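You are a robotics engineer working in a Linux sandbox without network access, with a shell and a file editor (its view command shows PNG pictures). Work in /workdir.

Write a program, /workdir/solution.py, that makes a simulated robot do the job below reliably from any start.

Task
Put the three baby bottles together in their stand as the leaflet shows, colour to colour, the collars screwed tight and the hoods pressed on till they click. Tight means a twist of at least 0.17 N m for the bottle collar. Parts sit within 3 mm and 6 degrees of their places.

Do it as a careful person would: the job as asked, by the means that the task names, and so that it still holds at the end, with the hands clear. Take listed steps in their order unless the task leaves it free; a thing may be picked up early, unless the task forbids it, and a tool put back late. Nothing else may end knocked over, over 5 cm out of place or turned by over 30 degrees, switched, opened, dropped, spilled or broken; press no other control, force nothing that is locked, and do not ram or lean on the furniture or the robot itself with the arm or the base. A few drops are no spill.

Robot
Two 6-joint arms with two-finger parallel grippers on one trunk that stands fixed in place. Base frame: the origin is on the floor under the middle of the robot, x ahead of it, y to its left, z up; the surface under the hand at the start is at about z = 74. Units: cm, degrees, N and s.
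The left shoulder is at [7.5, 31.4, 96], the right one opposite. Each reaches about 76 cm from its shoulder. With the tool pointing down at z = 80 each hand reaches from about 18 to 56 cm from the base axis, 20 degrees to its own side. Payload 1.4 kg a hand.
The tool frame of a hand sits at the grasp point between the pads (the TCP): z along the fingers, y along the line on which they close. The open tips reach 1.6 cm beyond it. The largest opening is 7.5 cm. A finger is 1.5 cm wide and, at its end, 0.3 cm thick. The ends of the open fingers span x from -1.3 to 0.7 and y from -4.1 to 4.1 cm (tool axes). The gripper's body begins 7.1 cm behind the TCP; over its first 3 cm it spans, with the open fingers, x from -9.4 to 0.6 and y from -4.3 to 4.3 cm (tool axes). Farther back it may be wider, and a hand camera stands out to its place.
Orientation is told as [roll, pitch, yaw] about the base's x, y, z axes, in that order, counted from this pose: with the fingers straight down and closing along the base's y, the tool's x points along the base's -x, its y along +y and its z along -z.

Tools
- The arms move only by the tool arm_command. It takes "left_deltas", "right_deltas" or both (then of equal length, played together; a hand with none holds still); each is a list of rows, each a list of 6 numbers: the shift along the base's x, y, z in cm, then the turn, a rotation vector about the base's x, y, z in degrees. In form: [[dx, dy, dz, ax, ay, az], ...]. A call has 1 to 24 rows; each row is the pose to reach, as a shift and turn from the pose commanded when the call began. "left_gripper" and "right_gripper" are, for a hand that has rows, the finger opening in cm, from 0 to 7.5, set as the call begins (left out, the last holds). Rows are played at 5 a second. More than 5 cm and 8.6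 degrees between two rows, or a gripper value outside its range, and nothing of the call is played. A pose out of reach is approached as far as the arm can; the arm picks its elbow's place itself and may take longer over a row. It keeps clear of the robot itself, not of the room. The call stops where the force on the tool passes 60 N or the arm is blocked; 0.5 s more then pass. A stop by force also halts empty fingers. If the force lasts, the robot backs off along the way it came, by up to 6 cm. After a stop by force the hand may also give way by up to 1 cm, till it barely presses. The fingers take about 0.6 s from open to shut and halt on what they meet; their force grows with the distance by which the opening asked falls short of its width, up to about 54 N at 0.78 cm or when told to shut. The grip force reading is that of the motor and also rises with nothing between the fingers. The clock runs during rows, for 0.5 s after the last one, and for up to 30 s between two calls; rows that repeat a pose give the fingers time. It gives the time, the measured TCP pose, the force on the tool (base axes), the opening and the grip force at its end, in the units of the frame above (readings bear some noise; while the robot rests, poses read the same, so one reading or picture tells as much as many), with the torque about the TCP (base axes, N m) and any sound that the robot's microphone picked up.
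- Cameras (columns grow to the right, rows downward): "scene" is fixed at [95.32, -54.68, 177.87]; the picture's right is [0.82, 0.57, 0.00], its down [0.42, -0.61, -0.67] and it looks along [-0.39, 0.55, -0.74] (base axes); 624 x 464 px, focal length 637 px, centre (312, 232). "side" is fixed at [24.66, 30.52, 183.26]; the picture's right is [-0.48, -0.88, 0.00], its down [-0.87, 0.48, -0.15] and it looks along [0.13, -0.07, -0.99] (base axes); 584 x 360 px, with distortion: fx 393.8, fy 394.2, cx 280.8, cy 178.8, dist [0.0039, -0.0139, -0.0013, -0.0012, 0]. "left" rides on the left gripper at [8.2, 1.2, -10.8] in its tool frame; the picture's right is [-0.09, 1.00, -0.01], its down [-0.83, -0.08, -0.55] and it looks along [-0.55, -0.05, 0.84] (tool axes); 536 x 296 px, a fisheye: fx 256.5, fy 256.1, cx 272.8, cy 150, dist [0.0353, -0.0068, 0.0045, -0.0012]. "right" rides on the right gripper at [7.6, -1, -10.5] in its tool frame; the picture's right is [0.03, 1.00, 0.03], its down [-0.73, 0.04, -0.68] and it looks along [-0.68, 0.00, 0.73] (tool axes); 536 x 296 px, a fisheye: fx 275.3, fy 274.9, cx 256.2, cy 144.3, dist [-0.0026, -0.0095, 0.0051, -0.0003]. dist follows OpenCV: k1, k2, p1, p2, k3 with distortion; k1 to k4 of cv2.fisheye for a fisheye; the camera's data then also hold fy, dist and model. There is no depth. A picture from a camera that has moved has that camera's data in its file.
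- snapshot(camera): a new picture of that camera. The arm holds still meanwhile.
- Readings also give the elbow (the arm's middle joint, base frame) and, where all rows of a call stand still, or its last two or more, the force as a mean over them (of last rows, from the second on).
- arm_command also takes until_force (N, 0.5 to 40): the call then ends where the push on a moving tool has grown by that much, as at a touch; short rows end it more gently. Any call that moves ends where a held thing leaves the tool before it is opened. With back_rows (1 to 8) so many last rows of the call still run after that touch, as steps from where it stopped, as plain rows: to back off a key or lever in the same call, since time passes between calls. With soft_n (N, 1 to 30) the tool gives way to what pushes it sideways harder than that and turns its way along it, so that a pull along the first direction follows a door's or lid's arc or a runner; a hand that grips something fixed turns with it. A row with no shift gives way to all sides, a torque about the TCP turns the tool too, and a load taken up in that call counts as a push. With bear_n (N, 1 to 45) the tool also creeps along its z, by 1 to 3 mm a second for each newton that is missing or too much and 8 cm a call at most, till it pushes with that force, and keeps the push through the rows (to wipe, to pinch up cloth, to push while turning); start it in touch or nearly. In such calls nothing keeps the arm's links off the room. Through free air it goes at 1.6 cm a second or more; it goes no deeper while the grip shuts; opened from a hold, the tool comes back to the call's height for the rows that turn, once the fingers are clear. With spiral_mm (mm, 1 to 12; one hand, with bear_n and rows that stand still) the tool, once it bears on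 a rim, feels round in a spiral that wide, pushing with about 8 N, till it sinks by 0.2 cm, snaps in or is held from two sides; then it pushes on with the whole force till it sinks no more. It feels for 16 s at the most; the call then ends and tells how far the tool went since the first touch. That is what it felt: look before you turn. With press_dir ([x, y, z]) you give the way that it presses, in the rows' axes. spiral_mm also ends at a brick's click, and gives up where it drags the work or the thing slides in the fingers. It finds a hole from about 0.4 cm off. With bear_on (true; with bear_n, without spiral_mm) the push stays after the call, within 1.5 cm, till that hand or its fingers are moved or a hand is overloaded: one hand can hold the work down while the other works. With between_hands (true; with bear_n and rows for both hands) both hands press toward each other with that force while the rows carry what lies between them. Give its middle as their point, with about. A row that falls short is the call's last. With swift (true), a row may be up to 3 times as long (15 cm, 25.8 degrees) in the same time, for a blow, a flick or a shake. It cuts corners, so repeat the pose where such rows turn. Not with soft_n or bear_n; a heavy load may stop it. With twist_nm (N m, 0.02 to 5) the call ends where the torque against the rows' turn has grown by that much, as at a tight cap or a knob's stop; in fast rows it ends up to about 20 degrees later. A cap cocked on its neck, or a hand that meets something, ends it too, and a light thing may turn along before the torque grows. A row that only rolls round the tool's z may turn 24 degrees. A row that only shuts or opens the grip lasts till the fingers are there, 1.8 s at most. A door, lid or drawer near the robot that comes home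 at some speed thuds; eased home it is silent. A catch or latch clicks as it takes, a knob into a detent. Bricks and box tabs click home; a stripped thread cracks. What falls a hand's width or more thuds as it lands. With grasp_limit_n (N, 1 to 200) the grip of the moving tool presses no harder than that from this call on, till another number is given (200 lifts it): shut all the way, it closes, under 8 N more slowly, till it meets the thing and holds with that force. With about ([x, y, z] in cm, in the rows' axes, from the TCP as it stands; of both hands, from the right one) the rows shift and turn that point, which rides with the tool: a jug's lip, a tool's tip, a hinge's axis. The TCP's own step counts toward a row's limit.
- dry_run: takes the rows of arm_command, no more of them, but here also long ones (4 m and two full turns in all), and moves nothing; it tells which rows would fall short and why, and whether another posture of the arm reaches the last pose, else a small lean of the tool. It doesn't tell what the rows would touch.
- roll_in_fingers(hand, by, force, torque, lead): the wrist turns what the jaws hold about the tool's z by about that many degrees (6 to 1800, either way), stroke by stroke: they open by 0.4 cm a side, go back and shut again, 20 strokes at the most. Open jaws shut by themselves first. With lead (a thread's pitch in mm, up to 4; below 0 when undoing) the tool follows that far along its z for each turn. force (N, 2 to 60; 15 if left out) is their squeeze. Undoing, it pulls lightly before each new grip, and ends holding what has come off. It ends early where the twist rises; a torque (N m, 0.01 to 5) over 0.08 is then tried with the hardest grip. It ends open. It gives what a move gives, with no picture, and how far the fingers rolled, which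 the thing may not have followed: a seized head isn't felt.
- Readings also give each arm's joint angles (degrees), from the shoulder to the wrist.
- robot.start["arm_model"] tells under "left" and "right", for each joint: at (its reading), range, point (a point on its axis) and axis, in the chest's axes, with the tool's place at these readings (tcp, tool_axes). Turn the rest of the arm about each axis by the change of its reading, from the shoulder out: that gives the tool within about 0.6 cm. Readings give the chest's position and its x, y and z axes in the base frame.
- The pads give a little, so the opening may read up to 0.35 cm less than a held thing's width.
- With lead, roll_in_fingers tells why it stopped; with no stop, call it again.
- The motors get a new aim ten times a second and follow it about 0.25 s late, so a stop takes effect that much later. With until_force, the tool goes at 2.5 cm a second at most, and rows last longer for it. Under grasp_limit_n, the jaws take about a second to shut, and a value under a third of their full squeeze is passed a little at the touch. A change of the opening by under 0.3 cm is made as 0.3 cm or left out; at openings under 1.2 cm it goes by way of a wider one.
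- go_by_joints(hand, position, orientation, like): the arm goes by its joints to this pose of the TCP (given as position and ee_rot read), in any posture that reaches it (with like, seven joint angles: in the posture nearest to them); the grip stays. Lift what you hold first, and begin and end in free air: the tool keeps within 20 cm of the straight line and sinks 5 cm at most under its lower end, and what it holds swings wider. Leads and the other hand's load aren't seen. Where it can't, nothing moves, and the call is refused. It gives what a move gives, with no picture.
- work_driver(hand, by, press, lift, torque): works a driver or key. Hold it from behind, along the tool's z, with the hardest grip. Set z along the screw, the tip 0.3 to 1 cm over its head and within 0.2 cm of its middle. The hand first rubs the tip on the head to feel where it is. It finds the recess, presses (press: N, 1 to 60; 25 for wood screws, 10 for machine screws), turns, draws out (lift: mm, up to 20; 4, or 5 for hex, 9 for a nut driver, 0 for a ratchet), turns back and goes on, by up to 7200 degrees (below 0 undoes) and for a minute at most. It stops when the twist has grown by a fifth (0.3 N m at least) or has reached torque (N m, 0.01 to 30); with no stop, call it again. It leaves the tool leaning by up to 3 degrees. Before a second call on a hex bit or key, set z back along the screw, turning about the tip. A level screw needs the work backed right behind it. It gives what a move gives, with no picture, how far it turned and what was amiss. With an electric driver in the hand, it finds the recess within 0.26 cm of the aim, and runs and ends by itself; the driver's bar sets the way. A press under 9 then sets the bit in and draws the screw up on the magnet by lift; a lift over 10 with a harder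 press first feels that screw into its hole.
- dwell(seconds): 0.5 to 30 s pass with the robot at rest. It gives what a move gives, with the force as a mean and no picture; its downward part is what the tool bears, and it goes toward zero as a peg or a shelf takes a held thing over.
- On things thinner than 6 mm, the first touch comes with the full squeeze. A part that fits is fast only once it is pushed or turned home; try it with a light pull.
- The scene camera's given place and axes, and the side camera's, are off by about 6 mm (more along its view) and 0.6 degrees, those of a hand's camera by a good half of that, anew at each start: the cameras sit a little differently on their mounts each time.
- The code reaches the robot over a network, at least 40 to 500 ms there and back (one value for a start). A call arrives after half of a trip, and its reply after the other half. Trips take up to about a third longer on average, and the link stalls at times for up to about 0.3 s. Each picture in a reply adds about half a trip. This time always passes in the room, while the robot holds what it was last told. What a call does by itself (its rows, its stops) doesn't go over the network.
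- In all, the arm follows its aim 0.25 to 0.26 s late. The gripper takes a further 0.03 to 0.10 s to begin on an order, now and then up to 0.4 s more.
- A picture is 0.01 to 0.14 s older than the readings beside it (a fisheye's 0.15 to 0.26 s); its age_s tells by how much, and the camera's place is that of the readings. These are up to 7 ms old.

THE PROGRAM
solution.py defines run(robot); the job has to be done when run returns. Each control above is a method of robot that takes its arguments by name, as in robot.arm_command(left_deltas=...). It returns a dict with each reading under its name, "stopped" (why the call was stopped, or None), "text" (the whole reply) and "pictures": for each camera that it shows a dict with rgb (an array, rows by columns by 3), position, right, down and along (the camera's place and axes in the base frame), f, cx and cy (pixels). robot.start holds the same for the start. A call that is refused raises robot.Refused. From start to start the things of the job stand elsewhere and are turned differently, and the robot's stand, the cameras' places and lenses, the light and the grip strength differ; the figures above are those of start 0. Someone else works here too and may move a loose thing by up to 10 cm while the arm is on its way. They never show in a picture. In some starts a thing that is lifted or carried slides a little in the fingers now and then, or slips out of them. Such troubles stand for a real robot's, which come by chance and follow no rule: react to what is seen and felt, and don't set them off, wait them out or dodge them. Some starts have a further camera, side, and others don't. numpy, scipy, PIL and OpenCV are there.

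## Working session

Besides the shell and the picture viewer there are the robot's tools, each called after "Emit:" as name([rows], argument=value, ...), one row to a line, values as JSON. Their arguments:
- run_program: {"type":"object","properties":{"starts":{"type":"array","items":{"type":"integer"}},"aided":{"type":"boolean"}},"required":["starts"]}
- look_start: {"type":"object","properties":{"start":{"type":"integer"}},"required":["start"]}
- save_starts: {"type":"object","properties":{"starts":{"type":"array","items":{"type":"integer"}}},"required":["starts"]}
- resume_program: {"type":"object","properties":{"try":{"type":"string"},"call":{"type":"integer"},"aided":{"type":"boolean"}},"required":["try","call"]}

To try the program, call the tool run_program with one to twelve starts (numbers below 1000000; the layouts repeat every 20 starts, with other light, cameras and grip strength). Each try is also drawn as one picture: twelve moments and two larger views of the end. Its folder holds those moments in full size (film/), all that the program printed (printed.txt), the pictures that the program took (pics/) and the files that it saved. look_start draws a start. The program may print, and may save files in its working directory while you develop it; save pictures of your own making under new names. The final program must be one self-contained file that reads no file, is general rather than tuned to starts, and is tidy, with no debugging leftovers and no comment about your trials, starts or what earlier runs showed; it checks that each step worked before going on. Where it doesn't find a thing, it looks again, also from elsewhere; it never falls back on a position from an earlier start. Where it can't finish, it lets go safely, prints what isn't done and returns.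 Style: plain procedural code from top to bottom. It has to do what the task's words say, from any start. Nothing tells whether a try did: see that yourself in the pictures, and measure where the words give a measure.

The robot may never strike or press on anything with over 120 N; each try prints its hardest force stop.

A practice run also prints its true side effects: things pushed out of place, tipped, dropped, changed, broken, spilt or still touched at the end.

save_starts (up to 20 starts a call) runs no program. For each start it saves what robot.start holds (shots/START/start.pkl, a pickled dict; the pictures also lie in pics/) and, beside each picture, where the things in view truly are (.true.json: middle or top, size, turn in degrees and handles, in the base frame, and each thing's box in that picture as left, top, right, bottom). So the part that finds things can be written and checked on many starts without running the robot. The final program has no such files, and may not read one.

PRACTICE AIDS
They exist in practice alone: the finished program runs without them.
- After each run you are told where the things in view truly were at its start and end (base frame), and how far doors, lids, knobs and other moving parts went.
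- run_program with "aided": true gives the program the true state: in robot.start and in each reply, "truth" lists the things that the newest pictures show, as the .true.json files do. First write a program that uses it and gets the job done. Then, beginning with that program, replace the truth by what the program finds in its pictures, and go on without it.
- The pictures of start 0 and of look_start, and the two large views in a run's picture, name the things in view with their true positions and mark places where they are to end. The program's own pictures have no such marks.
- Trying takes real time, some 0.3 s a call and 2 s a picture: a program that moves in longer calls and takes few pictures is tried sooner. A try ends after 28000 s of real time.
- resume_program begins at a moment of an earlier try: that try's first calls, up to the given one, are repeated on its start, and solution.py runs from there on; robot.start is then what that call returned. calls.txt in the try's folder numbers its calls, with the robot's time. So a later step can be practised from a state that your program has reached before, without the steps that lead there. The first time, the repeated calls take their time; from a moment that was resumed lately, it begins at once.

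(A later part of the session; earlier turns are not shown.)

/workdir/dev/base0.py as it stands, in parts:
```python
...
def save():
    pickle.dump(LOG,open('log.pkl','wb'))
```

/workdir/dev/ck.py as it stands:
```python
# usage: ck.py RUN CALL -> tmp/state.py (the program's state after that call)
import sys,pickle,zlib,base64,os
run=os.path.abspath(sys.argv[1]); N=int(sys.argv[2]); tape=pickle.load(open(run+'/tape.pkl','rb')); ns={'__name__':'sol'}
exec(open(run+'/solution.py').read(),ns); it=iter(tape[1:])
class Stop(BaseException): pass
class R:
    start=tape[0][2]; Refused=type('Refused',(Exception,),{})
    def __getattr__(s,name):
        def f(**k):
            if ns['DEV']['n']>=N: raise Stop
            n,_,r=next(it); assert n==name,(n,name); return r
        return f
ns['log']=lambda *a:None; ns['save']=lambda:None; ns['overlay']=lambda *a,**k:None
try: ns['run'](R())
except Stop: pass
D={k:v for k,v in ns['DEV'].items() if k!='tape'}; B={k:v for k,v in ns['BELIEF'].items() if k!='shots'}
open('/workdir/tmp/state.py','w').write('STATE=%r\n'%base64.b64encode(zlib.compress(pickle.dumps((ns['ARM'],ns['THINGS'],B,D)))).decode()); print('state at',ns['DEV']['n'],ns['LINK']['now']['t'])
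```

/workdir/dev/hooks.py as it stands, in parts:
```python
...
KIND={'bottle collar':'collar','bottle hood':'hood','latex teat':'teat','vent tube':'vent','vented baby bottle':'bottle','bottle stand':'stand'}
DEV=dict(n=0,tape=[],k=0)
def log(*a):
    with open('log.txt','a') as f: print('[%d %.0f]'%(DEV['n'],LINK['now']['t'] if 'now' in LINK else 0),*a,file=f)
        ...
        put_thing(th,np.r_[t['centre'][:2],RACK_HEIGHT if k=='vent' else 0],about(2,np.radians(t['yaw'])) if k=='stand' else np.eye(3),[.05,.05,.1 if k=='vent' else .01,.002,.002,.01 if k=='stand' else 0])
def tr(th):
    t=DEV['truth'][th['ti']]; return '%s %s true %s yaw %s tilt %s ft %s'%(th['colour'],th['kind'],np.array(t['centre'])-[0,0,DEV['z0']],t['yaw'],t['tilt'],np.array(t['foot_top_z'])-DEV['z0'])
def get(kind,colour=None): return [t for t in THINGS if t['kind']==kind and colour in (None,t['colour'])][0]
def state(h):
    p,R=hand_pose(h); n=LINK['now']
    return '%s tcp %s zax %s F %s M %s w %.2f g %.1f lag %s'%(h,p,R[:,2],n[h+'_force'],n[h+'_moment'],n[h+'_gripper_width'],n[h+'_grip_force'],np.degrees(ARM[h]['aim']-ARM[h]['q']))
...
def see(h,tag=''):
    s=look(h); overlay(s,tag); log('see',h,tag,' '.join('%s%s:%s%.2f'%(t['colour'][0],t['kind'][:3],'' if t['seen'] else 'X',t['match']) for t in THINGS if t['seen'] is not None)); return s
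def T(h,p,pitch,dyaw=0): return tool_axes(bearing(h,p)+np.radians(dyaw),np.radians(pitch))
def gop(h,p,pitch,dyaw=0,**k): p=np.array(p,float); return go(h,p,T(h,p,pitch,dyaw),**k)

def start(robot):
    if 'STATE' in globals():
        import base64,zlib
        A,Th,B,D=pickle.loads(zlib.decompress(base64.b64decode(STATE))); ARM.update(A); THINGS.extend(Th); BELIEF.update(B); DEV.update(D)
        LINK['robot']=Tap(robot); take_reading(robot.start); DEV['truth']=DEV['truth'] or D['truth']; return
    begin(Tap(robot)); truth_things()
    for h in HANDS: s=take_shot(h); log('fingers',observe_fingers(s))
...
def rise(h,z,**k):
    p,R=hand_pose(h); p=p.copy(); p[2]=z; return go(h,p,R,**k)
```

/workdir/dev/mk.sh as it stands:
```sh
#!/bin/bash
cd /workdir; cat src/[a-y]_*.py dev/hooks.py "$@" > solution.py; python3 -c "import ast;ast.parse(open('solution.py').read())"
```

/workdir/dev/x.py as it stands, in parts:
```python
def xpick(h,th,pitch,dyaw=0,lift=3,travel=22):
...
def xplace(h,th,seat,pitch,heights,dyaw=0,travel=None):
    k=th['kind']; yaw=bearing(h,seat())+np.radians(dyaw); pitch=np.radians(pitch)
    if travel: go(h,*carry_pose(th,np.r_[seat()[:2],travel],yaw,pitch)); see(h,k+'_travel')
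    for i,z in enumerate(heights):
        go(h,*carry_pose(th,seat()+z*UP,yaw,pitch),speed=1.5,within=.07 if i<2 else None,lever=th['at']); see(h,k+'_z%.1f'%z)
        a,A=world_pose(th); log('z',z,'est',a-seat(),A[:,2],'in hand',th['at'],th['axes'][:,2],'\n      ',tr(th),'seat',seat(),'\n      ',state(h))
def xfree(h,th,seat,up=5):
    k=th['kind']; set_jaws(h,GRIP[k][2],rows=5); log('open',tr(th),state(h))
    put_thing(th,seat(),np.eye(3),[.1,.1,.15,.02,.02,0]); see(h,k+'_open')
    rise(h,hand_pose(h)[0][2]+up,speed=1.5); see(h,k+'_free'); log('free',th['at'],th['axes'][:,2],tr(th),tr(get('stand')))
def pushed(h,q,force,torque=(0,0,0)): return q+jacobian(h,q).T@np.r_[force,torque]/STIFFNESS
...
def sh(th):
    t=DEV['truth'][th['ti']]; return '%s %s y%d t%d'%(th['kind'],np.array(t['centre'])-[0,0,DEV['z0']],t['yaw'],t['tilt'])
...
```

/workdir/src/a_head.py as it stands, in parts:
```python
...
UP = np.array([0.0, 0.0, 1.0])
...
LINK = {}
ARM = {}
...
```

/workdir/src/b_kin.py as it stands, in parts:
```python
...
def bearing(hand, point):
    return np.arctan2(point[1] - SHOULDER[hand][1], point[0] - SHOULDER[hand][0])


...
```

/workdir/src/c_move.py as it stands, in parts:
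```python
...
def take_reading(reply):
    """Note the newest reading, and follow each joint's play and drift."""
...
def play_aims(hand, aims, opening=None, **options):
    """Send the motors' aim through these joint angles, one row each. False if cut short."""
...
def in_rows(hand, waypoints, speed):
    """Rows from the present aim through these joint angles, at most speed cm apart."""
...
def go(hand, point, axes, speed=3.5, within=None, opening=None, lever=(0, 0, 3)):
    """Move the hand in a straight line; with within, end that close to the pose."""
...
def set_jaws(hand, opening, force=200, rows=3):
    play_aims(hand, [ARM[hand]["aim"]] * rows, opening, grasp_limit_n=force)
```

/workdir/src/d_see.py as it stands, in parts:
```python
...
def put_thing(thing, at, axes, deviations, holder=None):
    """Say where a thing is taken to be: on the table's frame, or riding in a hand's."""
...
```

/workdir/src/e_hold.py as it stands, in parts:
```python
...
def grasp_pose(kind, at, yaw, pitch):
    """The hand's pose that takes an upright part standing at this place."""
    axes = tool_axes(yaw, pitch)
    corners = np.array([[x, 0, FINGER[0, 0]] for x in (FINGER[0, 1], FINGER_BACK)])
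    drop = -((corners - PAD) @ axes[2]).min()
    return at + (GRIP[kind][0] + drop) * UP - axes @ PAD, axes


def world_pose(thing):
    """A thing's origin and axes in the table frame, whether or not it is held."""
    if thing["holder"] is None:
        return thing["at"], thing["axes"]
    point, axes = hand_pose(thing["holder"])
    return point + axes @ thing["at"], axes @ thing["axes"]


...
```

```bash
cd /workdir && cat runs/017_start0/log.txt | sed -e 's/  */ /g' | cut -c1-400
```

```text
[457 522] held yaw -20.0 rel 235 Mz -0.05 lag6 0.50 Rz 0.12 Rlag5 -0.75
[457 522] right tcp [27.45 25.57 15.53] zax [ 0.37 0.93 -0.01] F [-0.7, -3.5, 1.4] M [-0.02, 0.01, 0.12] w 4.86 g 28.9 lag [ 0.04 0.63 -0.46 0.33 -0.75 0.01] bottle [28.1 24.7 17.9] y136 t2
[458 522] see right held 
[460 524] break yaw -20.0 rel 235 Mz -0.02 lag6 0.49 Rz 0.14 Rlag5 -0.75
[461 526] break yaw -19.9 rel 235 Mz -0.11 lag6 0.97 Rz 0.22 Rlag5 -0.75
[462 527] break yaw -19.7 rel 235 Mz -0.20 lag6 1.27 Rz 0.22 Rlag5 -0.75
[463 529] break yaw -19.6 rel 235 Mz -0.24 lag6 1.72 Rz 0.21 Rlag5 -0.75
[464 530] break yaw -18.8 rel 236 Mz -0.28 lag6 1.40 Rz 0.27 Rlag5 -0.75
[465 532] break yaw -18.6 rel 236 Mz -0.23 lag6 1.79 Rz 0.23 Rlag5 -0.75
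[466 535] undo yaw 34.4 rel 290 Mz -0.07 lag6 0.74 Rz 0.12 Rlag5 -0.28
[467 535] !! arm_command stopped in row 10 (left hand): the torque grew by the amount asked; the commanded pose is now the measured one ['stopped in row 10 (left hand): the torque grew by the amount asked; the commanded pose is now the measured one']
[467 538] redo fast yaw -9.1 rel 249 Mz 0.04 lag6 -0.21 Rz -0.15 Rlag5 1.15
[467 538] left tcp [28.56 24.33 24.39] zax [ 0.08 0.02 -1. ] F [1.8, -0.1, 0.6] M [-0.06, -0.05, 0.04] w 4.46 g 53.9 lag [-0.09 0.11 0.45 2.73 -0.04 -0.21] right tcp [28. 25.3 15.41] zax [ 0.4 0.92 -0.01] F [-0.4, 0.8, -1.5] M [0.0, -0.07, -0.15] w 4.84 g 28.4 lag [ 0.14 0.71 -0.51 -0.07 1.15 -0.57] bottle [28.7 24.4 17.8] y133 t2
[468 539] more yaw -9.3 rel 249 Mz 0.09 lag6 0.45 Rz -0.08 Rlag5 1.15
[469 540] more yaw -10.0 rel 248 Mz 0.08 lag6 0.34 Rz -0.05 Rlag5 1.15
[470 542] more yaw -10.5 rel 247 Mz 0.12 lag6 -0.17 Rz -0.04 Rlag5 1.15
[471 543] more yaw -11.3 rel 247 Mz 0.18 lag6 -0.26 Rz -0.11 Rlag5 1.15
[472 545] more yaw -11.4 rel 247 Mz 0.23 lag6 -1.09 Rz -0.17 Rlag5 1.15
[473 546] break yaw -11.4 rel 247 Mz 0.21 lag6 -0.39 Rz -0.15 Rlag5 1.29
[474 547] break yaw -11.4 rel 247 Mz 0.10 lag6 0.25 Rz -0.08 Rlag5 1.15
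[475 549] break yaw -11.3 rel 247 Mz -0.04 lag6 0.86 Rz -0.04 Rlag5 1.15
[476 550] break yaw -11.2 rel 247 Mz -0.07 lag6 1.42 Rz -0.01 Rlag5 1.16
[477 552] break yaw -11.1 rel 247 Mz -0.21 lag6 2.01 Rz 0.03 Rlag5 1.16
[478 553] break yaw -10.8 rel 247 Mz -0.24 lag6 2.44 Rz 0.07 Rlag5 1.18
[479 554] break yaw -9.3 rel 249 Mz -0.09 lag6 1.62 Rz 0.03 Rlag5 1.14
[480 556] break yaw -8.2 rel 250 Mz -0.05 lag6 1.23 Rz 0.00 Rlag5 1.14
[481 557] break yaw -7.6 rel 250 Mz -0.04 lag6 1.54 Rz 0.03 Rlag5 1.14
[482 559] break yaw -7.0 rel 251 Mz -0.05 lag6 1.72 Rz 0.03 Rlag5 1.14
[483 560] break yaw -6.0 rel 252 Mz -0.04 lag6 1.46 Rz 0.02 Rlag5 1.14
[484 562] break yaw -5.4 rel 253 Mz -0.03 lag6 1.56 Rz 0.03 Rlag5 1.13
[485 563] break yaw -4.7 rel 253 Mz -0.07 lag6 1.73 Rz 0.08 Rlag5 1.13
[486 564] break yaw -3.7 rel 254 Mz -0.04 lag6 1.46 Rz 0.05 Rlag5 1.26
[487 566] break yaw -3.1 rel 255 Mz -0.05 lag6 1.70 Rz 0.00 Rlag5 1.12
[488 567] break yaw -1.9 rel 256 Mz 0.00 lag6 1.28 Rz 0.05 Rlag5 1.12
[489 570] undo yaw 37.6 rel 296 Mz -0.04 lag6 0.77 Rz 0.07 Rlag5 1.18
[490 572] do yaw 37.6 rel 296 Mz 0.01 lag6 -0.22 Rz 0.06 Rlag5 1.18
[491 573] do yaw 36.8 rel 295 Mz 0.05 lag6 -0.49 Rz 0.01 Rlag5 1.18
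[492 574] do yaw 36.3 rel 294 Mz 0.07 lag6 -1.08 Rz -0.08 Rlag5 1.20
[493 576] do yaw 35.1 rel 293 Mz 0.11 lag6 -0.95 Rz -0.07 Rlag5 1.19
[494 577] do yaw 34.0 rel 292 Mz 0.11 lag6 -0.95 Rz -0.05 Rlag5 1.19
[495 579] do yaw 32.9 rel 291 Mz 0.09 lag6 -0.87 Rz -0.10 Rlag5 1.20
[496 580] do yaw 31.8 rel 290 Mz 0.07 lag6 -0.89 Rz -0.10 Rlag5 1.20
[497 582] do yaw 30.7 rel 289 Mz 0.10 lag6 -0.91 Rz -0.07 Rlag5 1.08
[498 583] do yaw 29.6 rel 288 Mz 0.11 lag6 -0.97 Rz -0.09 Rlag5 1.09
[499 584] do yaw 28.5 rel 286 Mz 0.10 lag6 -0.96 Rz -0.07 Rlag5 1.23
[500 586] do yaw 27.0 rel 285 Mz 0.06 lag6 -0.70 Rz -0.03 Rlag5 1.25
[501 587] do yaw 25.9 rel 284 Mz 0.07 lag6 -0.64 Rz -0.06 Rlag5 1.25
[502 589] do yaw 24.7 rel 283 Mz 0.12 lag6 -0.66 Rz -0.05 Rlag5 1.13
[503 590] do yaw 23.7 rel 282 Mz 0.05 lag6 -0.81 Rz -0.03 Rlag5 1.14
[504 591] do yaw 22.2 rel 280 Mz 0.04 lag6 -0.60 Rz -0.07 Rlag5 1.28
[505 593] do yaw 21.2 rel 279 Mz 0.08 lag6 -0.68 Rz -0.06 Rlag5 1.28
[506 594] do yaw 20.1 rel 278 Mz 0.08 lag6 -0.69 Rz -0.07 Rlag5 1.14
[507 596] do yaw 18.7 rel 277 Mz 0.11 lag6 -0.49 Rz -0.03 Rlag5 1.18
[508 597] do yaw 17.7 rel 276 Mz 0.06 lag6 -0.70 Rz -0.07 Rlag5 1.18
[509 598] do yaw 16.3 rel 274 Mz 0.08 lag6 -0.42 Rz -0.08 Rlag5 1.18
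[510 600] do yaw 15.3 rel 273 Mz 0.09 lag6 -0.66 Rz -0.01 Rlag5 1.18
[511 601] do yaw 14.3 rel 272 Mz 0.12 lag6 -0.84 Rz -0.07 Rlag5 1.18
[512 603] do yaw 12.9 rel 271 Mz 0.09 lag6 -0.66 Rz -0.05 Rlag5 1.18
[513 604] do yaw 11.7 rel 270 Mz 0.10 lag6 -0.58 Rz -0.09 Rlag5 1.18
[514 606] do yaw 10.6 rel 269 Mz 0.14 lag6 -0.66 Rz -0.08 Rlag5 1.18
[515 607] do yaw 9.4 rel 268 Mz 0.16 lag6 -0.63 Rz -0.10 Rlag5 1.18
[516 608] do yaw 8.3 rel 266 Mz 0.14 lag6 -0.66 Rz -0.08 Rlag5 1.18
[517 610] do yaw 7.3 rel 265 Mz 0.16 lag6 -0.88 Rz -0.05 Rlag5 1.18
[518 611] do yaw 5.9 rel 264 Mz 0.13 lag6 -0.66 Rz -0.10 Rlag5 1.18
[519 613] do yaw 4.9 rel 263 Mz 0.19 lag6 -0.83 Rz -0.07 Rlag5 1.18
[520 614] do yaw 4.0 rel 262 Mz 0.19 lag6 -1.08 Rz -0.11 Rlag5 1.18
[521 616] do yaw 2.5 rel 261 Mz 0.16 lag6 -0.84 Rz -0.10 Rlag5 1.18
[522 617] do yaw 1.7 rel 260 Mz 0.19 lag6 -1.10 Rz -0.07 Rlag5 1.32
[523 618] do yaw 0.5 rel 259 Mz 0.19 lag6 -1.11 Rz -0.09 Rlag5 1.18
[524 620] do yaw -1.1 rel 257 Mz 0.11 lag6 -0.72 Rz -0.14 Rlag5 1.18
[525 621] do yaw -2.6 rel 255 Mz 0.09 lag6 -0.45 Rz -0.06 Rlag5 1.20
[526 622] do yaw -4.0 rel 254 Mz 0.09 lag6 -0.19 Rz 0.02 Rlag5 1.19
[527 624] do yaw -5.1 rel 253 Mz 0.05 lag6 -0.29 Rz -0.02 Rlag5 1.19
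[528 625] do yaw -6.5 rel 252 Mz 0.02 lag6 -0.18 Rz -0.04 Rlag5 1.05
[529 627] do yaw -7.6 rel 250 Mz 0.06 lag6 -0.27 Rz -0.03 Rlag5 1.19
[530 628] do yaw -9.1 rel 249 Mz 0.06 lag6 0.07 Rz -0.01 Rlag5 1.19
[531 630] do yaw -10.2 rel 248 Mz 0.04 lag6 0.07 Rz -0.04 Rlag5 1.19
[532 631] do yaw -10.5 rel 248 Mz 0.17 lag6 -0.78 Rz -0.12 Rlag5 1.19
[533 632] do yaw -10.7 rel 248 Mz 0.35 lag6 -1.63 Rz -0.22 Rlag5 1.17
[534 634] break yaw -10.7 rel 248 Mz 0.33 lag6 -1.08 Rz -0.15 Rlag5 1.16
[535 635] break yaw -10.7 rel 248 Mz 0.16 lag6 -0.64 Rz -0.09 Rlag5 1.16
[536 637] break yaw -10.7 rel 248 Mz 0.12 lag6 -0.16 Rz -0.02 Rlag5 1.16
[537 638] break yaw -10.6 rel 248 Mz 0.06 lag6 0.28 Rz -0.01 Rlag5 1.16
[538 640] break yaw -10.5 rel 248 Mz -0.03 lag6 0.71 Rz 0.00 Rlag5 1.16
[539 641] break yaw -10.5 rel 248 Mz -0.06 lag6 1.26 Rz 0.00 Rlag5 1.30
[540 642] break yaw -10.4 rel 248 Mz -0.16 lag6 1.64 Rz 0.07 Rlag5 1.31
[541 644] break yaw -10.2 rel 248 Mz -0.19 lag6 1.99 Rz 0.09 Rlag5 1.17
[542 645] break yaw -9.2 rel 249 Mz -0.09 lag6 1.51 Rz 0.07 Rlag5 1.31
[543 646] break yaw -8.9 rel 249 Mz -0.08 lag6 1.79 Rz 0.07 Rlag5 1.31
[544 648] break yaw -8.0 rel 250 Mz -0.02 lag6 1.36 Rz 0.08 Rlag5 1.31
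[545 649] break yaw -7.4 rel 251 Mz -0.04 lag6 1.44 Rz 0.08 Rlag5 1.31
[545 649] DONE
```

```bash
cd /workdir
cat > dev/e12.py <<'EOF'
def run(robot):
  try:
    start(robot); h='left'
    b=get('bottle','green'); c=get('collar','green'); d=get('hood','pink')
    rise(h,22)
    xpick(h,d,8)
    rise(h,24)
    seat=lambda: c['at']+1.3*UP
    xplace(h,d,seat,8,(5,3,1.5,.7),travel=19)
    for F in (3,6,10,15,20,25,30,35,40):
        play_aims(h,in_rows(h,[pushed(h,ARM[h]['q'],[0,0,-F])],.7)); log('press',F,tr(d),sh(c),state(h))
        if 'click' in LINK['now']['text']: break
    play_aims(h,in_rows(h,[ARM[h]['q']],1)); see(h,'pressed')
    for F in (3,6):
        play_aims(h,in_rows(h,[pushed(h,ARM[h]['q'],[0,0,F])],.7)); log('pull',F,tr(d),sh(c),state(h))
    play_aims(h,in_rows(h,[pushed(h,ARM[h]['q'],[0,0,-8])],.7));play_aims(h,in_rows(h,[pushed(h,ARM[h]['q'],[0,0,-8])],.7)); play_aims(h,in_rows(h,[ARM[h]['q']],1))
    xfree(h,d,seat)
    log('DONE')
  finally: save()
EOF
python3 dev/ck.py runs/014_start0 435;  bash dev/mk.sh tmp/state.py dev/x.py dev/e12.py
```

```text
state at 435 496.6
```

Emit:
resume_program(try="014_start0", call=435, aided=true)

```text
start 0: the program crashed; ended at 507 s after 10 calls; force stops 0; side effects: none; picture: runs/018_start0/film.png
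truly, at the start (base frame, cm): bottle stand middle [43.0, 29.2, 75.7], turned -83.0 degrees; vented baby bottle middle [31.9, 44.2, 80.1], turned -93.0 degrees; vent tube middle [40.9, 52.7, 80.4], turned 99.0 degrees; latex teat middle [55.7, -3.7, 75.9], turned -58.0 degrees; vented baby bottle middle [29.1, 54.9, 80.1], turned -68.0 degrees; vent tube middle [41.1, 59.2, 80.4], turned 161.0 degrees; latex teat middle [33.0, -2.4, 75.9], turned -85.0 degrees; vented baby bottle middle [25.9, 64.5, 80.1], turned -68.0 degrees; vent tube middle [41.3, 65.7, 80.4], turned -18.0 degrees; latex teat middle [50.0, 6.3, 75.9], turned -71.0 degrees; bottle collar middle [41.1, 8.1, 75.0], turned -64.0 degrees; bottle hood middle [58.0, -12.2, 76.4], turned -104.0 degrees; bottle collar middle [44.9, -4.2, 75.0], turned -93.0 degrees; bottle hood middle [49.3, -16.9, 76.4], turned -123.0 degrees; bottle collar middle [39.3, -14.4, 75.0], turned -68.0 degrees; bottle hood middle [33.0, 5.9, 76.4], turned -90.0 degrees
truly, at the end (base frame, cm): bottle stand middle [43.0, 29.2, 75.7], turned -83.0 degrees; vented baby bottle middle [41.9, 37.6, 80.9], turned 156.0 degrees; vent tube middle [41.9, 37.5, 83.4], turned -14.0 degrees; latex teat middle [55.7, -3.7, 75.9], turned -58.0 degrees; vented baby bottle middle [29.1, 54.9, 80.1], turned -68.0 degrees; vent tube middle [41.1, 59.2, 80.4], turned 161.0 degrees; latex teat middle [41.9, 37.5, 89.1], turned -117.0 degrees; vented baby bottle middle [25.9, 64.5, 80.1], turned -68.0 degrees; vent tube middle [41.3, 65.7, 80.4], turned -18.0 degrees; latex teat middle [50.0, 6.3, 75.9], turned -71.0 degrees; bottle collar middle [41.9, 37.6, 86.7], turned 31.0 degrees; bottle hood middle [58.0, -12.2, 76.4], turned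 -104.0 degrees; bottle collar middle [44.9, -4.2, 75.0], turned -93.0 degrees; bottle hood middle [49.3, -16.9, 76.4], turned -123.0 degrees; bottle collar middle [39.3, -14.4, 75.0], turned -68.0 degrees; bottle hood middle [33.0, 5.9, 76.4], turned -90.0 degrees
Traceback (most recent call last):
  File "solution.py", line 914, in run
    xpick(h,d,8)
    ~~~~~^^^^^^^
  File "solution.py", line 888, in xpick
    p,R=grasp_pose(k,th['at'],yaw,pitch); go(h,p+top*UP,R,within=.2); go(h,p,R,speed=1.5,within=.1); see(h,k+'_at'); log('at',hand_pose(h)[0]-p,state(h),tr(th))
                                                                                                                                                         ~~^^^^
  File "solution.py", line 851, in tr
    t=DEV['truth'][th['ti']]; return '%s %s true %s yaw %s tilt %s ft %s'%(th['colour'],th['kind'],np.array(t['centre'])-[0,0,DEV['z0']],t['yaw'],t['tilt'],np.array(t['foot_top_z'])-DEV['z0'])
      ~~~~~~~~~~~~^^^^^^^^^^
IndexError: list index out of range
```

```bash
cd /workdir && cat runs/018_start0/log.txt | sed -e 's/  */ /g' | cut -c1-330; ls runs/018_start0/ov; cat dev/mont.py
```

```text
[438 501] see left hood_over gsta:1.00 ptea:0.87 ghoo:1.00 ycol:1.00 yhoo:1.00 pcol:0.94 phoo:1.00
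[440 502] see left hood_pre gsta:1.00 ptea:0.85 ycol:0.99 phoo:1.00
[445 507] see left hood_at ycol:1.00 phoo:0.99
0438_left_hood_over.jpg
0440_left_hood_pre.jpg
0445_left_hood_at.jpg
import cv2,sys,numpy as np,glob,os
def mont(files,out,cols=3,scale=1.0,crop=None):
    ims=[]
    for f in files:
        i=cv2.imread(f) if isinstance(f,str) else f
        if crop: i=i[crop[1]:crop[3],crop[0]:crop[2]]
        i=cv2.resize(i,None,fx=scale,fy=scale,interpolation=cv2.INTER_CUBIC)
        if isinstance(f,str): cv2.putText(i,os.path.basename(f)[:-4],(3,14),0,0.5,(0,0,255),1)
        ims.append(i)
    h=max(i.shape[0] for i in ims); w=max(i.shape[1] for i in ims)
    rows=(len(ims)+cols-1)//cols
    M=np.zeros((rows*h,cols*w,3),np.uint8)
    for k,i in enumerate(ims): M[k//cols*h:k//cols*h+i.shape[0],k%cols*w:k%cols*w+i.shape[1]]=i
    cv2.imwrite(out,M)
if __name__=='__main__':
    mont(sys.argv[4:],sys.argv[1],int(sys.argv[2]),float(sys.argv[3]))
```

```bash
cd /workdir && python3 - <<'EOF'
import re
s=open('dev/hooks.py').read()
s=s.replace("def tr(th):\n    t=DEV['truth'][th['ti']];","""def tv(th):
    L=[t for t in DEV['truth'] or [] if KIND.get(t['name'])==th['kind']]
    if not L: return dict(centre=[0,0,0],yaw=0,tilt=0,foot_top_z=[0,0])
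    a=world_pose(th)[0]; return min(L,key=lambda t:np.linalg.norm(np.array(t['centre'][:2])-a[:2]))
def tr(th):
    t=tv(th);""")
open('dev/hooks.py','w').write(s)
s=open('dev/x.py').read().replace("t=DEV['truth'][th['ti']];","t=tv(th);"); open('dev/x.py','w').write(s)
EOF
bash dev/mk.sh tmp/state.py dev/x.py dev/e12.py
```

```text
(no output)
```

Emit:
resume_program(try="014_start0", call=435, aided=true)

```text
start 0: the program ran to its end; ended at 552 s after 55 calls; force stops 0; side effects: none; picture: runs/019_start0/film.png
truly, at the start (base frame, cm): bottle stand middle [43.0, 29.2, 75.7], turned -83.0 degrees; vented baby bottle middle [31.9, 44.2, 80.1], turned -93.0 degrees; vent tube middle [40.9, 52.7, 80.4], turned 99.0 degrees; latex teat middle [55.7, -3.7, 75.9], turned -58.0 degrees; vented baby bottle middle [29.1, 54.9, 80.1], turned -68.0 degrees; vent tube middle [41.1, 59.2, 80.4], turned 161.0 degrees; latex teat middle [33.0, -2.4, 75.9], turned -85.0 degrees; vented baby bottle middle [25.9, 64.5, 80.1], turned -68.0 degrees; vent tube middle [41.3, 65.7, 80.4], turned -18.0 degrees; latex teat middle [50.0, 6.3, 75.9], turned -71.0 degrees; bottle collar middle [41.1, 8.1, 75.0], turned -64.0 degrees; bottle hood middle [58.0, -12.2, 76.4], turned -104.0 degrees; bottle collar middle [44.9, -4.2, 75.0], turned -93.0 degrees; bottle hood middle [49.3, -16.9, 76.4], turned -123.0 degrees; bottle collar middle [39.3, -14.4, 75.0], turned -68.0 degrees; bottle hood middle [33.0, 5.9, 76.4], turned -90.0 degrees
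truly, at the end (base frame, cm): bottle stand middle [43.0, 29.2, 75.7], turned -83.0 degrees; vented baby bottle middle [42.0, 37.5, 80.9], turned 155.0 degrees; vent tube middle [42.0, 37.6, 83.4], turned -16.0 degrees; latex teat middle [55.7, -3.7, 75.9], turned -58.0 degrees; vented baby bottle middle [29.1, 54.9, 80.1], turned -68.0 degrees; vent tube middle [41.1, 59.2, 80.4], turned 161.0 degrees; vented baby bottle middle [25.9, 64.5, 80.1], turned -68.0 degrees; vent tube middle [41.3, 65.7, 80.4], turned -18.0 degrees; latex teat middle [50.0, 6.3, 75.9], turned -71.0 degrees; bottle collar middle [42.0, 37.5, 86.7], turned 30.0 degrees; bottle hood middle [58.0, -12.2, 76.4], turned -104.0 degrees; bottle collar middle [44.9, -4.2, 75.0], turned -93.0 degrees; bottle hood middle [49.3, -16.9, 76.4], turned -123.0 degrees; bottle collar middle [39.3, -14.4, 75.0], turned -68.0 degrees; bottle hood middle [42.0, 37.5, 89.5], turned -26.0 degrees; drying stand middle [41.1, 59.2, 79.0], turned -92.0 degrees
```

```bash
cd /workdir && cat runs/019_start0/log.txt | sed -e 's/  */ /g' | cut -c1-330; python3 dev/mont.py tmp/m.jpg 3 0.5 $(ls runs/019_start0/ov/* | tail -n +3 | head -12)
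```

```text
[438 501] see left hood_over gsta:1.00 ptea:0.89 ghoo:1.00 ycol:1.00 yhoo:1.00 pcol:0.97 phoo:1.00
[440 502] see left hood_pre gsta:1.00 ptea:0.97 ycol:0.98 phoo:1.00
[449 510] see left hood_at phoo:0.99
[449 510] at [-0.03 0.03 0.01] left tcp [32.81 6.06 2.85] zax [ 0.1 -0.09 -0.99] F [-2.5, 2.2, 0.8] M [-0.02, -0.04, -0.02] w 6.64 g 0.1 lag [ 0.1 0.54 -0.57 0.33 -0.15 0.24] pink hood true [33. 5.9 2.4] yaw -90.0 tilt 0 ft [0. 4.8]
[450 514] shut left tcp [32.91 5.92 2.95] zax [ 0.1 -0.09 -0.99] F [0.5, 0.2, 2.5] M [0.01, 0.02, -0.06] w 3.83 g 21.1 lag [ 0.19 0.4 -0.02 -0.06 -0.08 0.05] pink hood true [33. 5.8 2.4] yaw -90.0 tilt 0 ft [0. 4.8]
[450 514] held [0.32 0. 2.93] [-0.14 0. -0.99]
[451 514] see left hood_shut ptea:0.96 phoo:0.57
[451 514] held [ 0.35 -0.29 2.83] [-0.15 0.01 -0.99]
[453 515] see left hood_lift gsta:1.00 ptea:0.97 ycol:0.99 phoo:X0.47
[453 515] held [ 0.35 -0.29 2.83] [-0.15 0.01 -0.99] world [32.58 5.93 2.66] pink hood true [32.9 6. 5. ] yaw -90.0 tilt 0 ft [2.5 7.4] left tcp [32.76 6.16 5.51] zax [ 0.1 -0.09 -0.99] F [-0.5, -0.5, -3.7] M [-0.12, -0.07, 0.02] w 3.83 g 20.9 lag [-0.08 -0.85 -0.56 0.62 0.48 -0.21]
[456 520] see left hood_travel gsta:1.00 gbot:0.84 gtea:0.94 yven:0.88 pven:0.85 ptea:0.90 gcol:0.89 ghoo:0.85 phoo:X0.49
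[464 526] see left hood_z5.0 gsta:1.00 gbot:0.84 gtea:0.94 yven:0.91 pven:0.88 ptea:0.95 gcol:0.99 ghoo:0.89 phoo:X0.47
[464 526] z 5 est [-0.13 -0.03 4.92] [ 0.01 -0. 1. ] in hand [ 0.35 -0.29 2.83] [-0.15 0.01 -0.99] 
 pink hood true [41.8 37.8 20.2] yaw -36.0 tilt 1 ft [17.7 22.7] seat [41.95 37.61 12.91] 
 left tcp [41.71 37.81 20.68] zax [ 0.13 0.04 -0.99] F [-1.7, -1.4, -3.0] M [0.0, -0.03, -0.01] w 3.83 g 21.7 lag [ 0.16 -0.72 -0.54 0.22 0.16 0.19]
[466 527] see left hood_z3.0 gsta:1.00 gbot:0.88 gtea:0.93 yven:0.86 pven:0.87 ptea:0.91 gcol:0.94 phoo:X0.19
[466 527] z 3 est [-0.01 -0.1 2.95] [-0. 0. 1.] in hand [ 0.35 -0.29 2.83] [-0.15 0.01 -0.99] 
 pink hood true [41.9 37.8 18.2] yaw -37.0 tilt 1 ft [15.7 20.7] seat [41.95 37.61 12.91] 
 left tcp [41.82 37.76 18.72] zax [ 0.14 0.04 -0.99] F [-2.0, -1.0, 0.2] M [0.0, 0.01, 0.03] w 4.48 g 28.0 lag [ 0.28 0.53 0.27 -0.27 -0.32 -0.15]
[468 528] see left hood_z1.5 gsta:1.00 gbot:0.86 gtea:0.98 yven:0.88 pven:0.89 ptea:0.93 gcol:0.88 phoo:X0.23
[468 528] z 1.5 est [-0.04 -0.02 1.66] [ 0. -0. 1.] in hand [ 0.35 -0.29 2.83] [-0.15 0.01 -0.99] 
 pink hood true [41.9 37.8 16.9] yaw -37.0 tilt 1 ft [14.4 19.4] seat [41.94 37.61 12.92] 
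 left tcp [41.79 37.82 17.43] zax [ 0.14 0.04 -0.99] F [3.0, 0.4, 1.7] M [-0.07, 0.06, -0.04] w 4.52 g 27.0 lag [ 0.26 0.58 0.65 -0.69 0.48 0.41]
[470 530] see left hood_z0.7 gsta:1.00 gbot:0.88 gtea:0.95 yven:0.85 pven:0.87 ptea:0.96 gcol:0.88 phoo:X0.22
[470 530] z 0.7 est [ 0. -0.02 0.88] [-0. 0. 1.] in hand [ 0.35 -0.29 2.83] [-0.15 0.01 -0.99] 
 pink hood true [41.9 37.8 16.2] yaw -36.0 tilt 1 ft [13.7 18.6] seat [41.94 37.61 12.94] 
 left tcp [41.83 37.83 16.67] zax [ 0.14 0.04 -0.99] F [0.2, -0.1, 4.4] M [-0.04, 0.12, -0.03] w 4.52 g 27.3 lag [ 0.22 0.58 0.77 -0.84 0.09 0.36]
[471 531] press 3 pink hood true [41.9 37.8 16.2] yaw -36.0 tilt 1 ft [13.7 18.6] collar [41.9 37.5 12.7] y31 t0 left tcp [41.79 37.8 16.67] zax [ 0.14 0.04 -0.99] F [1.6, 0.3, 3.3] M [-0.01, 0.05, 0.05] w 4.52 g 27.0 lag [ 0.04 0.77 0.47 -0.24 0.18 -0.06]
[472 532] press 6 pink hood true [41.9 37.8 16.2] yaw -36.0 tilt 1 ft [13.7 18.6] collar [41.9 37.5 12.7] y31 t0 left tcp [41.77 37.8 16.64] zax [ 0.14 0.04 -0.99] F [1.3, 0.5, 6.0] M [-0.04, 0.01, 0.02] w 4.52 g 26.7 lag [ 0.04 1.44 1.02 -0.38 0.17 -0.08]
[473 533] press 10 pink hood true [41.9 37.7 16.1] yaw -36.0 tilt 1 ft [13.7 18.6] collar [41.8 37.4 12.7] y31 t1 left tcp [41.75 37.76 16.58] zax [ 0.14 0.04 -0.99] F [1.5, 0.4, 8.7] M [-0.13, 0.04, 0.04] w 4.52 g 27.0 lag [ 0.05 2.42 1.65 -0.56 0.38 -0.13]
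[474 534] press 15 pink hood true [41.9 37.7 16.1] yaw -36.0 tilt 1 ft [13.7 18.6] collar [41.8 37.4 12.6] y31 t1 left tcp [41.73 37.76 16.5 ] zax [ 0.14 0.04 -0.99] F [1.9, 1.2, 16.5] M [-0.17, 0.13, -0.01] w 4.52 g 26.7 lag [ 0.06 3.73 2.35 -0.72 0.46 -0.08]
[475 535] press 20 pink hood true [41.9 37.6 16.1] yaw -36.0 tilt 1 ft [13.7 18.6] collar [41.8 37.4 12.6] y31 t1 left tcp [41.71 37.74 16.44] zax [ 0.13 0.04 -0.99] F [0.7, 0.0, 19.2] M [-0.19, 0.11, 0.03] w 4.52 g 26.9 lag [-0.02 4.82 3.46 -1.34 0.73 -0.04]
[476 536] press 25 pink hood true [41.9 37.6 16.1] yaw -36.0 tilt 0 ft [13.7 18.5] collar [41.8 37.4 12.6] y31 t1 left tcp [41.65 37.73 16.35] zax [ 0.13 0.04 -0.99] F [0.0, 0.3, 25.2] M [-0.23, 0.0, -0.03] w 4.52 g 27.0 lag [-0.05 6.18 4.01 -1.5 0.79 -0.25]
[477 537] press 30 pink hood true [41.9 37.6 16.1] yaw -37.0 tilt 0 ft [13.6 18.5] collar [41.8 37.3 12.7] y31 t1 left tcp [41.48 37.66 15.88] zax [ 0.12 0.03 -0.99] F [0.1, -0.6, 27.5] M [-0.26, 0.13, 0.0] w 4.52 g 27.7 lag [ 0. 6.96 4.61 -1.83 1.08 -0.15]
[478 538] press 35 pink hood true [42. 37.6 16.1] yaw -36.0 tilt 1 ft [13.6 18.5] collar [41.9 37.4 12.6] y31 t1 left tcp [41.57 37.68 15.7 ] zax [ 0.12 0.03 -0.99] F [0.9, 0.9, 33.4] M [-0.29, 0.02, 0.0] w 4.54 g 28.3 lag [ 0.03 8.31 5.82 -2.69 1.18 -0.23]
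[479 540] press 40 pink hood true [42.1 37.7 16. ] yaw -36.0 tilt 4 ft [13.4 18.6] collar [41.9 37.3 12.7] y31 t2 left tcp [41.67 37.68 15.48] zax [ 0.12 0.03 -0.99] F [1.4, 0.8, 36.6] M [-0.35, -0.04, 0.02] w 4.59 g 27.4 lag [-0.06 9.73 6.31 -2.76 1.46 -0.19]
[481 542] see left pressed gsta:0.99 gbot:X0.35 gtea:0.93 yven:0.87 pven:0.86 ptea:0.96 phoo:X0.30
[482 544] pull 3 pink hood true [42.1 37.7 16.1] yaw -36.0 tilt 4 ft [13.5 18.7] collar [41.9 37.6 12.7] y31 t0 left tcp [42.03 37.56 16.5 ] zax [ 0.15 0.02 -0.99] F [2.3, -0.3, -0.5] M [0.03, 0.03, 0.03] w 4.59 g 27.3 lag [-0.06 -0.62 -0.36 -0.05 0.06 -0.01]
[483 545] pull 6 pink hood true [42.3 37.7 16.5] yaw -36.0 tilt 4 ft [13.9 19.2] collar [41.9 37.6 12.7] y31 t0 left tcp [42.28 37.59 16.97] zax [ 0.17 0.02 -0.99] F [-0.5, 0.6, -2.4] M [0.03, -0.02, -0.01] w 4.59 g 27.1 lag [ 0. -1.1 -0.5 0.13 -0.16 0.17]
[487 550] open pink hood true [42. 37.5 15.5] yaw -26.0 tilt 0 ft [13. 17.9] left tcp [42. 37.81 16.56] zax [ 0.15 0.04 -0.99] F [0.0, 0.6, 0.5] M [-0.04, 0.01, -0.01] w 6.59 g 0.1 lag [ 0.04 0.04 0.11 -0.05 -0.11 -0.04]
[488 550] see left hood_open gsta:1.00 gbot:0.57 gtea:0.95 yven:0.88 pven:0.89 ptea:0.96 phoo:0.97
[490 552] see left hood_free gsta:1.00 gbot:0.82 gtea:0.94 yven:0.91 pven:0.89 ptea:0.93 gcol:0.84 ghoo:0.85 phoo:1.00
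[490 552] free [41.97 37.58 13.02] [0.02 0. 1. ] pink hood true [42. 37.5 15.5] yaw -26.0 tilt 0 ft [13. 17.9] green stand true [43. 29.2 1.7] yaw -83.0 tilt 0 ft [0. 3.4]
[490 552] DONE
```

View /workdir/tmp/m.jpg

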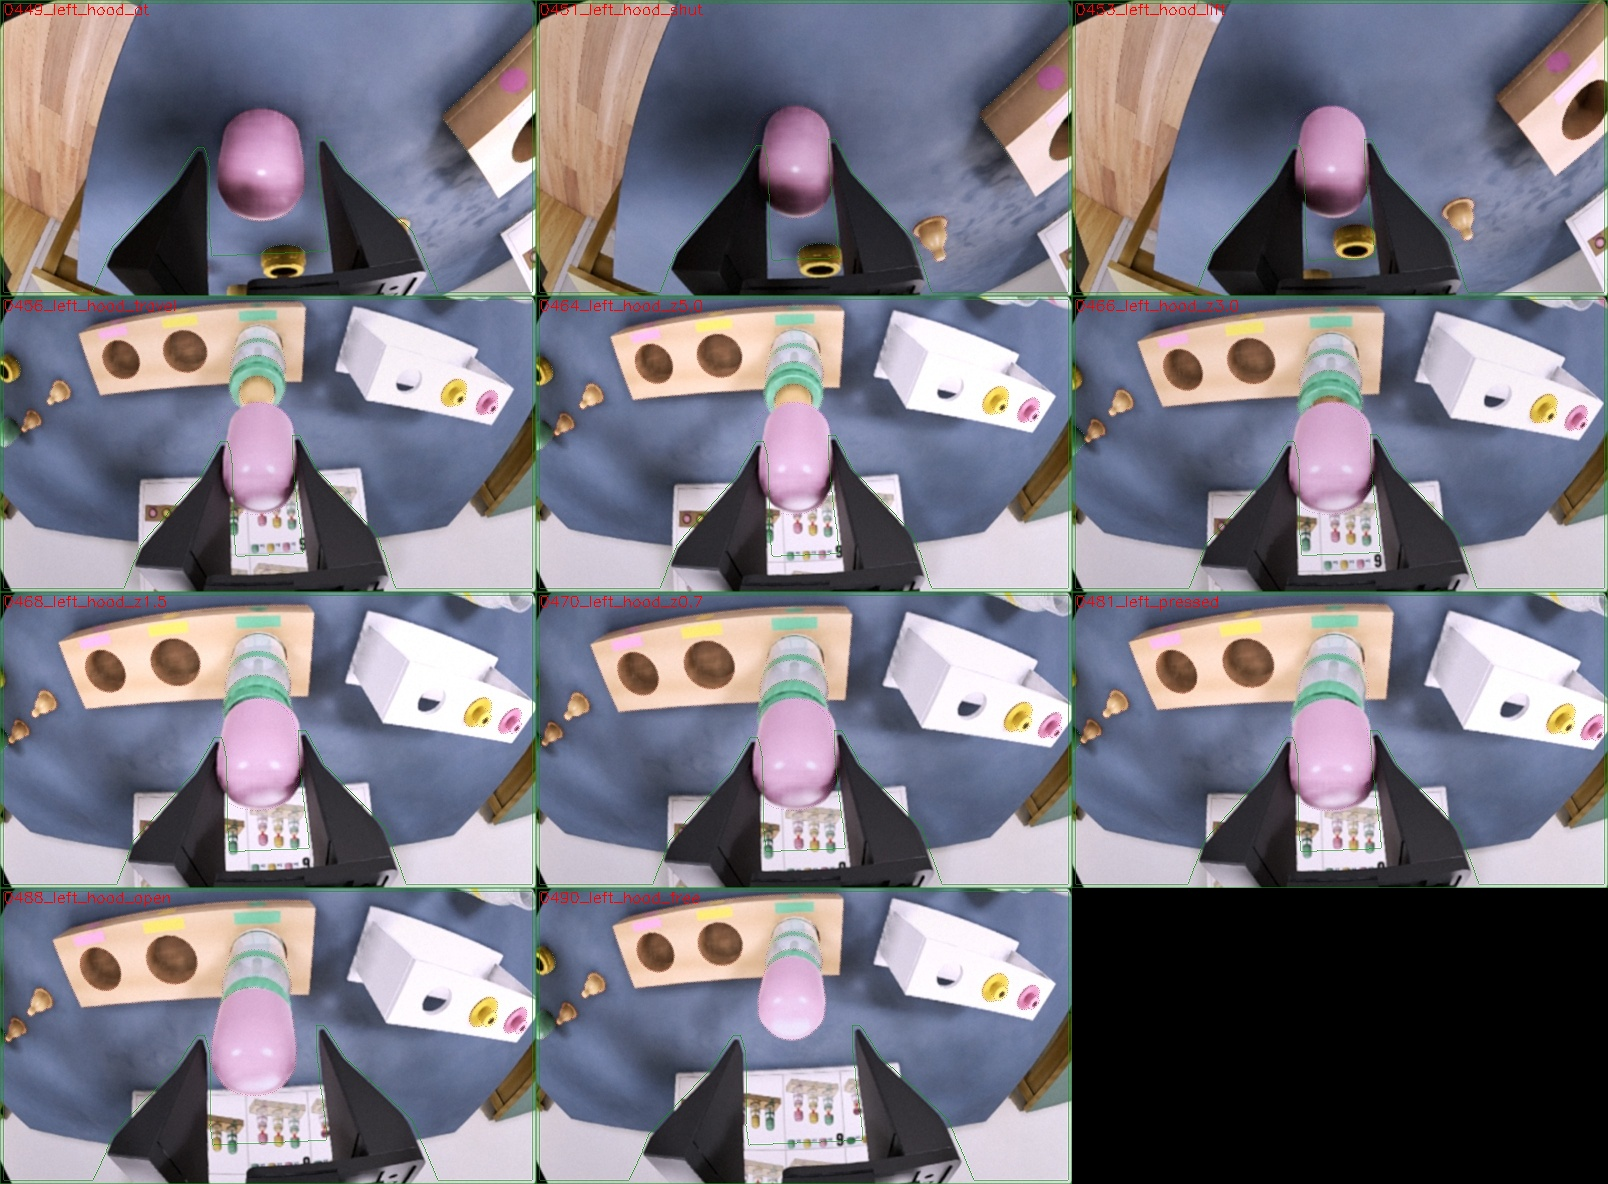

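```bash
cd /workdir && cat > dev/e13.py <<'EOF'
def run(robot):
  try:
    start(robot); h='left'
    b=get('bottle','green'); c=get('collar','green'); d=get('hood','pink')
    R=T(h,d['at'],8); tip=np.array([.5,0,1.55]); p=d['at']+4.8*UP-R@tip
    go(h,p+1*UP,R,within=.1,opening=2.0); see(h,'over'); p=d['at']+4.8*UP-R@tip
    go(h,p+.1*UP,R,within=.1)
    for F in (3,6,10,13,16,20,25,30,35,40,45):
        play_aims(h,in_rows(h,[pushed(h,ARM[h]['q'],[0,0,-F])],.7)); log('press',F,tr(d),sh(c),state(h))
        if 'click' in LINK['now']['text']: log({k:v for k,v in LINK['now'].items() if k not in('truth','pictures','text') and not k.startswith(('left','right','chest'))}); break
    see(h,'pressed')
    play_aims(h,in_rows(h,[ARM[h]['q']],1)); go(h,p+2*UP,R,opening=7.5); put_thing(d,d['at'],np.eye(3),[.2,.2,.4,.02,.02,0]); see(h,'after'); log(d['at'],tr(d))
    # squash test
    r='right'; e=get('hood','yellow'); yaw=bearing(r,e['at']); 
    p,R=grasp_pose('hood',e['at'],yaw,.2); go(r,p+12*UP,R,opening=6.6); see(r,'a'); p,R=grasp_pose('hood',e['at'],yaw,.2); go(r,p+5*UP,R); see(r,'b')
    p,R=grasp_pose('hood',e['at'],yaw,.2); go(r,p,R,within=.1); see(r,'c')
    for f in (3,5,8,12,16,25,40):
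        set_jaws(r,0,f,rows=8); log(f,state(r))
    set_jaws(r,6.6); rise(r,15)
    n=LINK['now']; pos,rot=n['right_position'],n['right_ee_rot']; log(state(r))
    x=LINK['robot'].go_by_joints(hand=r,position=pos,orientation=rot); q0=ARM[r]['q']; take_reading(x); ARM[r]['aim']=q0; log('gbj',x['text'][:0],state(r))
    for k in range(4): gop(r,[40+6*(k%2),-20+6*(k%2),15+5*(k%2)],10+8*(k%2),10*(k%2)); log(state(r))
    log('DONE')
  finally: save()
EOF
python3 dev/ck.py runs/019_start0 490;  bash dev/mk.sh tmp/state.py dev/x.py dev/e13.py
```

```text
state at 490 551.7
```

Emit:
resume_program(try="019_start0", call=490, aided=true)

```text
start 0: the program ran to its end; ended at 606 s after 45 calls; force stops 0; side effects: none; picture: runs/020_start0/film.png
truly, at the start (base frame, cm): bottle stand middle [43.0, 29.2, 75.7], turned -83.0 degrees; vented baby bottle middle [31.9, 44.2, 80.1], turned -93.0 degrees; vent tube middle [40.9, 52.7, 80.4], turned 99.0 degrees; latex teat middle [55.7, -3.7, 75.9], turned -58.0 degrees; vented baby bottle middle [29.1, 54.9, 80.1], turned -68.0 degrees; vent tube middle [41.1, 59.2, 80.4], turned 161.0 degrees; latex teat middle [33.0, -2.4, 75.9], turned -85.0 degrees; vented baby bottle middle [25.9, 64.5, 80.1], turned -68.0 degrees; vent tube middle [41.3, 65.7, 80.4], turned -18.0 degrees; latex teat middle [50.0, 6.3, 75.9], turned -71.0 degrees; bottle collar middle [41.1, 8.1, 75.0], turned -64.0 degrees; bottle hood middle [58.0, -12.2, 76.4], turned -104.0 degrees; bottle collar middle [44.9, -4.2, 75.0], turned -93.0 degrees; bottle hood middle [49.3, -16.9, 76.4], turned -123.0 degrees; bottle collar middle [39.3, -14.4, 75.0], turned -68.0 degrees; bottle hood middle [33.0, 5.9, 76.4], turned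 -90.0 degrees
truly, at the end (base frame, cm): bottle stand middle [43.0, 29.2, 75.7], turned -83.0 degrees; vented baby bottle middle [42.0, 37.6, 80.9], turned 154.0 degrees; vent tube middle [42.0, 37.6, 83.4], turned -16.0 degrees; latex teat middle [55.7, -3.7, 75.9], turned -58.0 degrees; vented baby bottle middle [29.1, 54.9, 80.1], turned -68.0 degrees; vent tube middle [41.1, 59.2, 80.4], turned 161.0 degrees; vented baby bottle middle [25.9, 64.5, 80.1], turned -68.0 degrees; vent tube middle [41.3, 65.7, 80.4], turned -18.0 degrees; latex teat middle [50.0, 6.3, 75.9], turned -71.0 degrees; bottle collar middle [42.0, 37.6, 86.7], turned 30.0 degrees; bottle hood middle [58.0, -12.2, 76.4], turned -104.0 degrees; bottle collar middle [44.9, -4.2, 75.0], turned -93.0 degrees; bottle hood middle [49.3, -16.8, 76.4], turned -123.0 degrees; bottle collar middle [39.3, -14.4, 75.0], turned -68.0 degrees; bottle hood middle [42.0, 37.6, 89.4], turned -26.0 degrees; drying stand middle [41.1, 59.2, 79.0], turned -92.0 degrees
```

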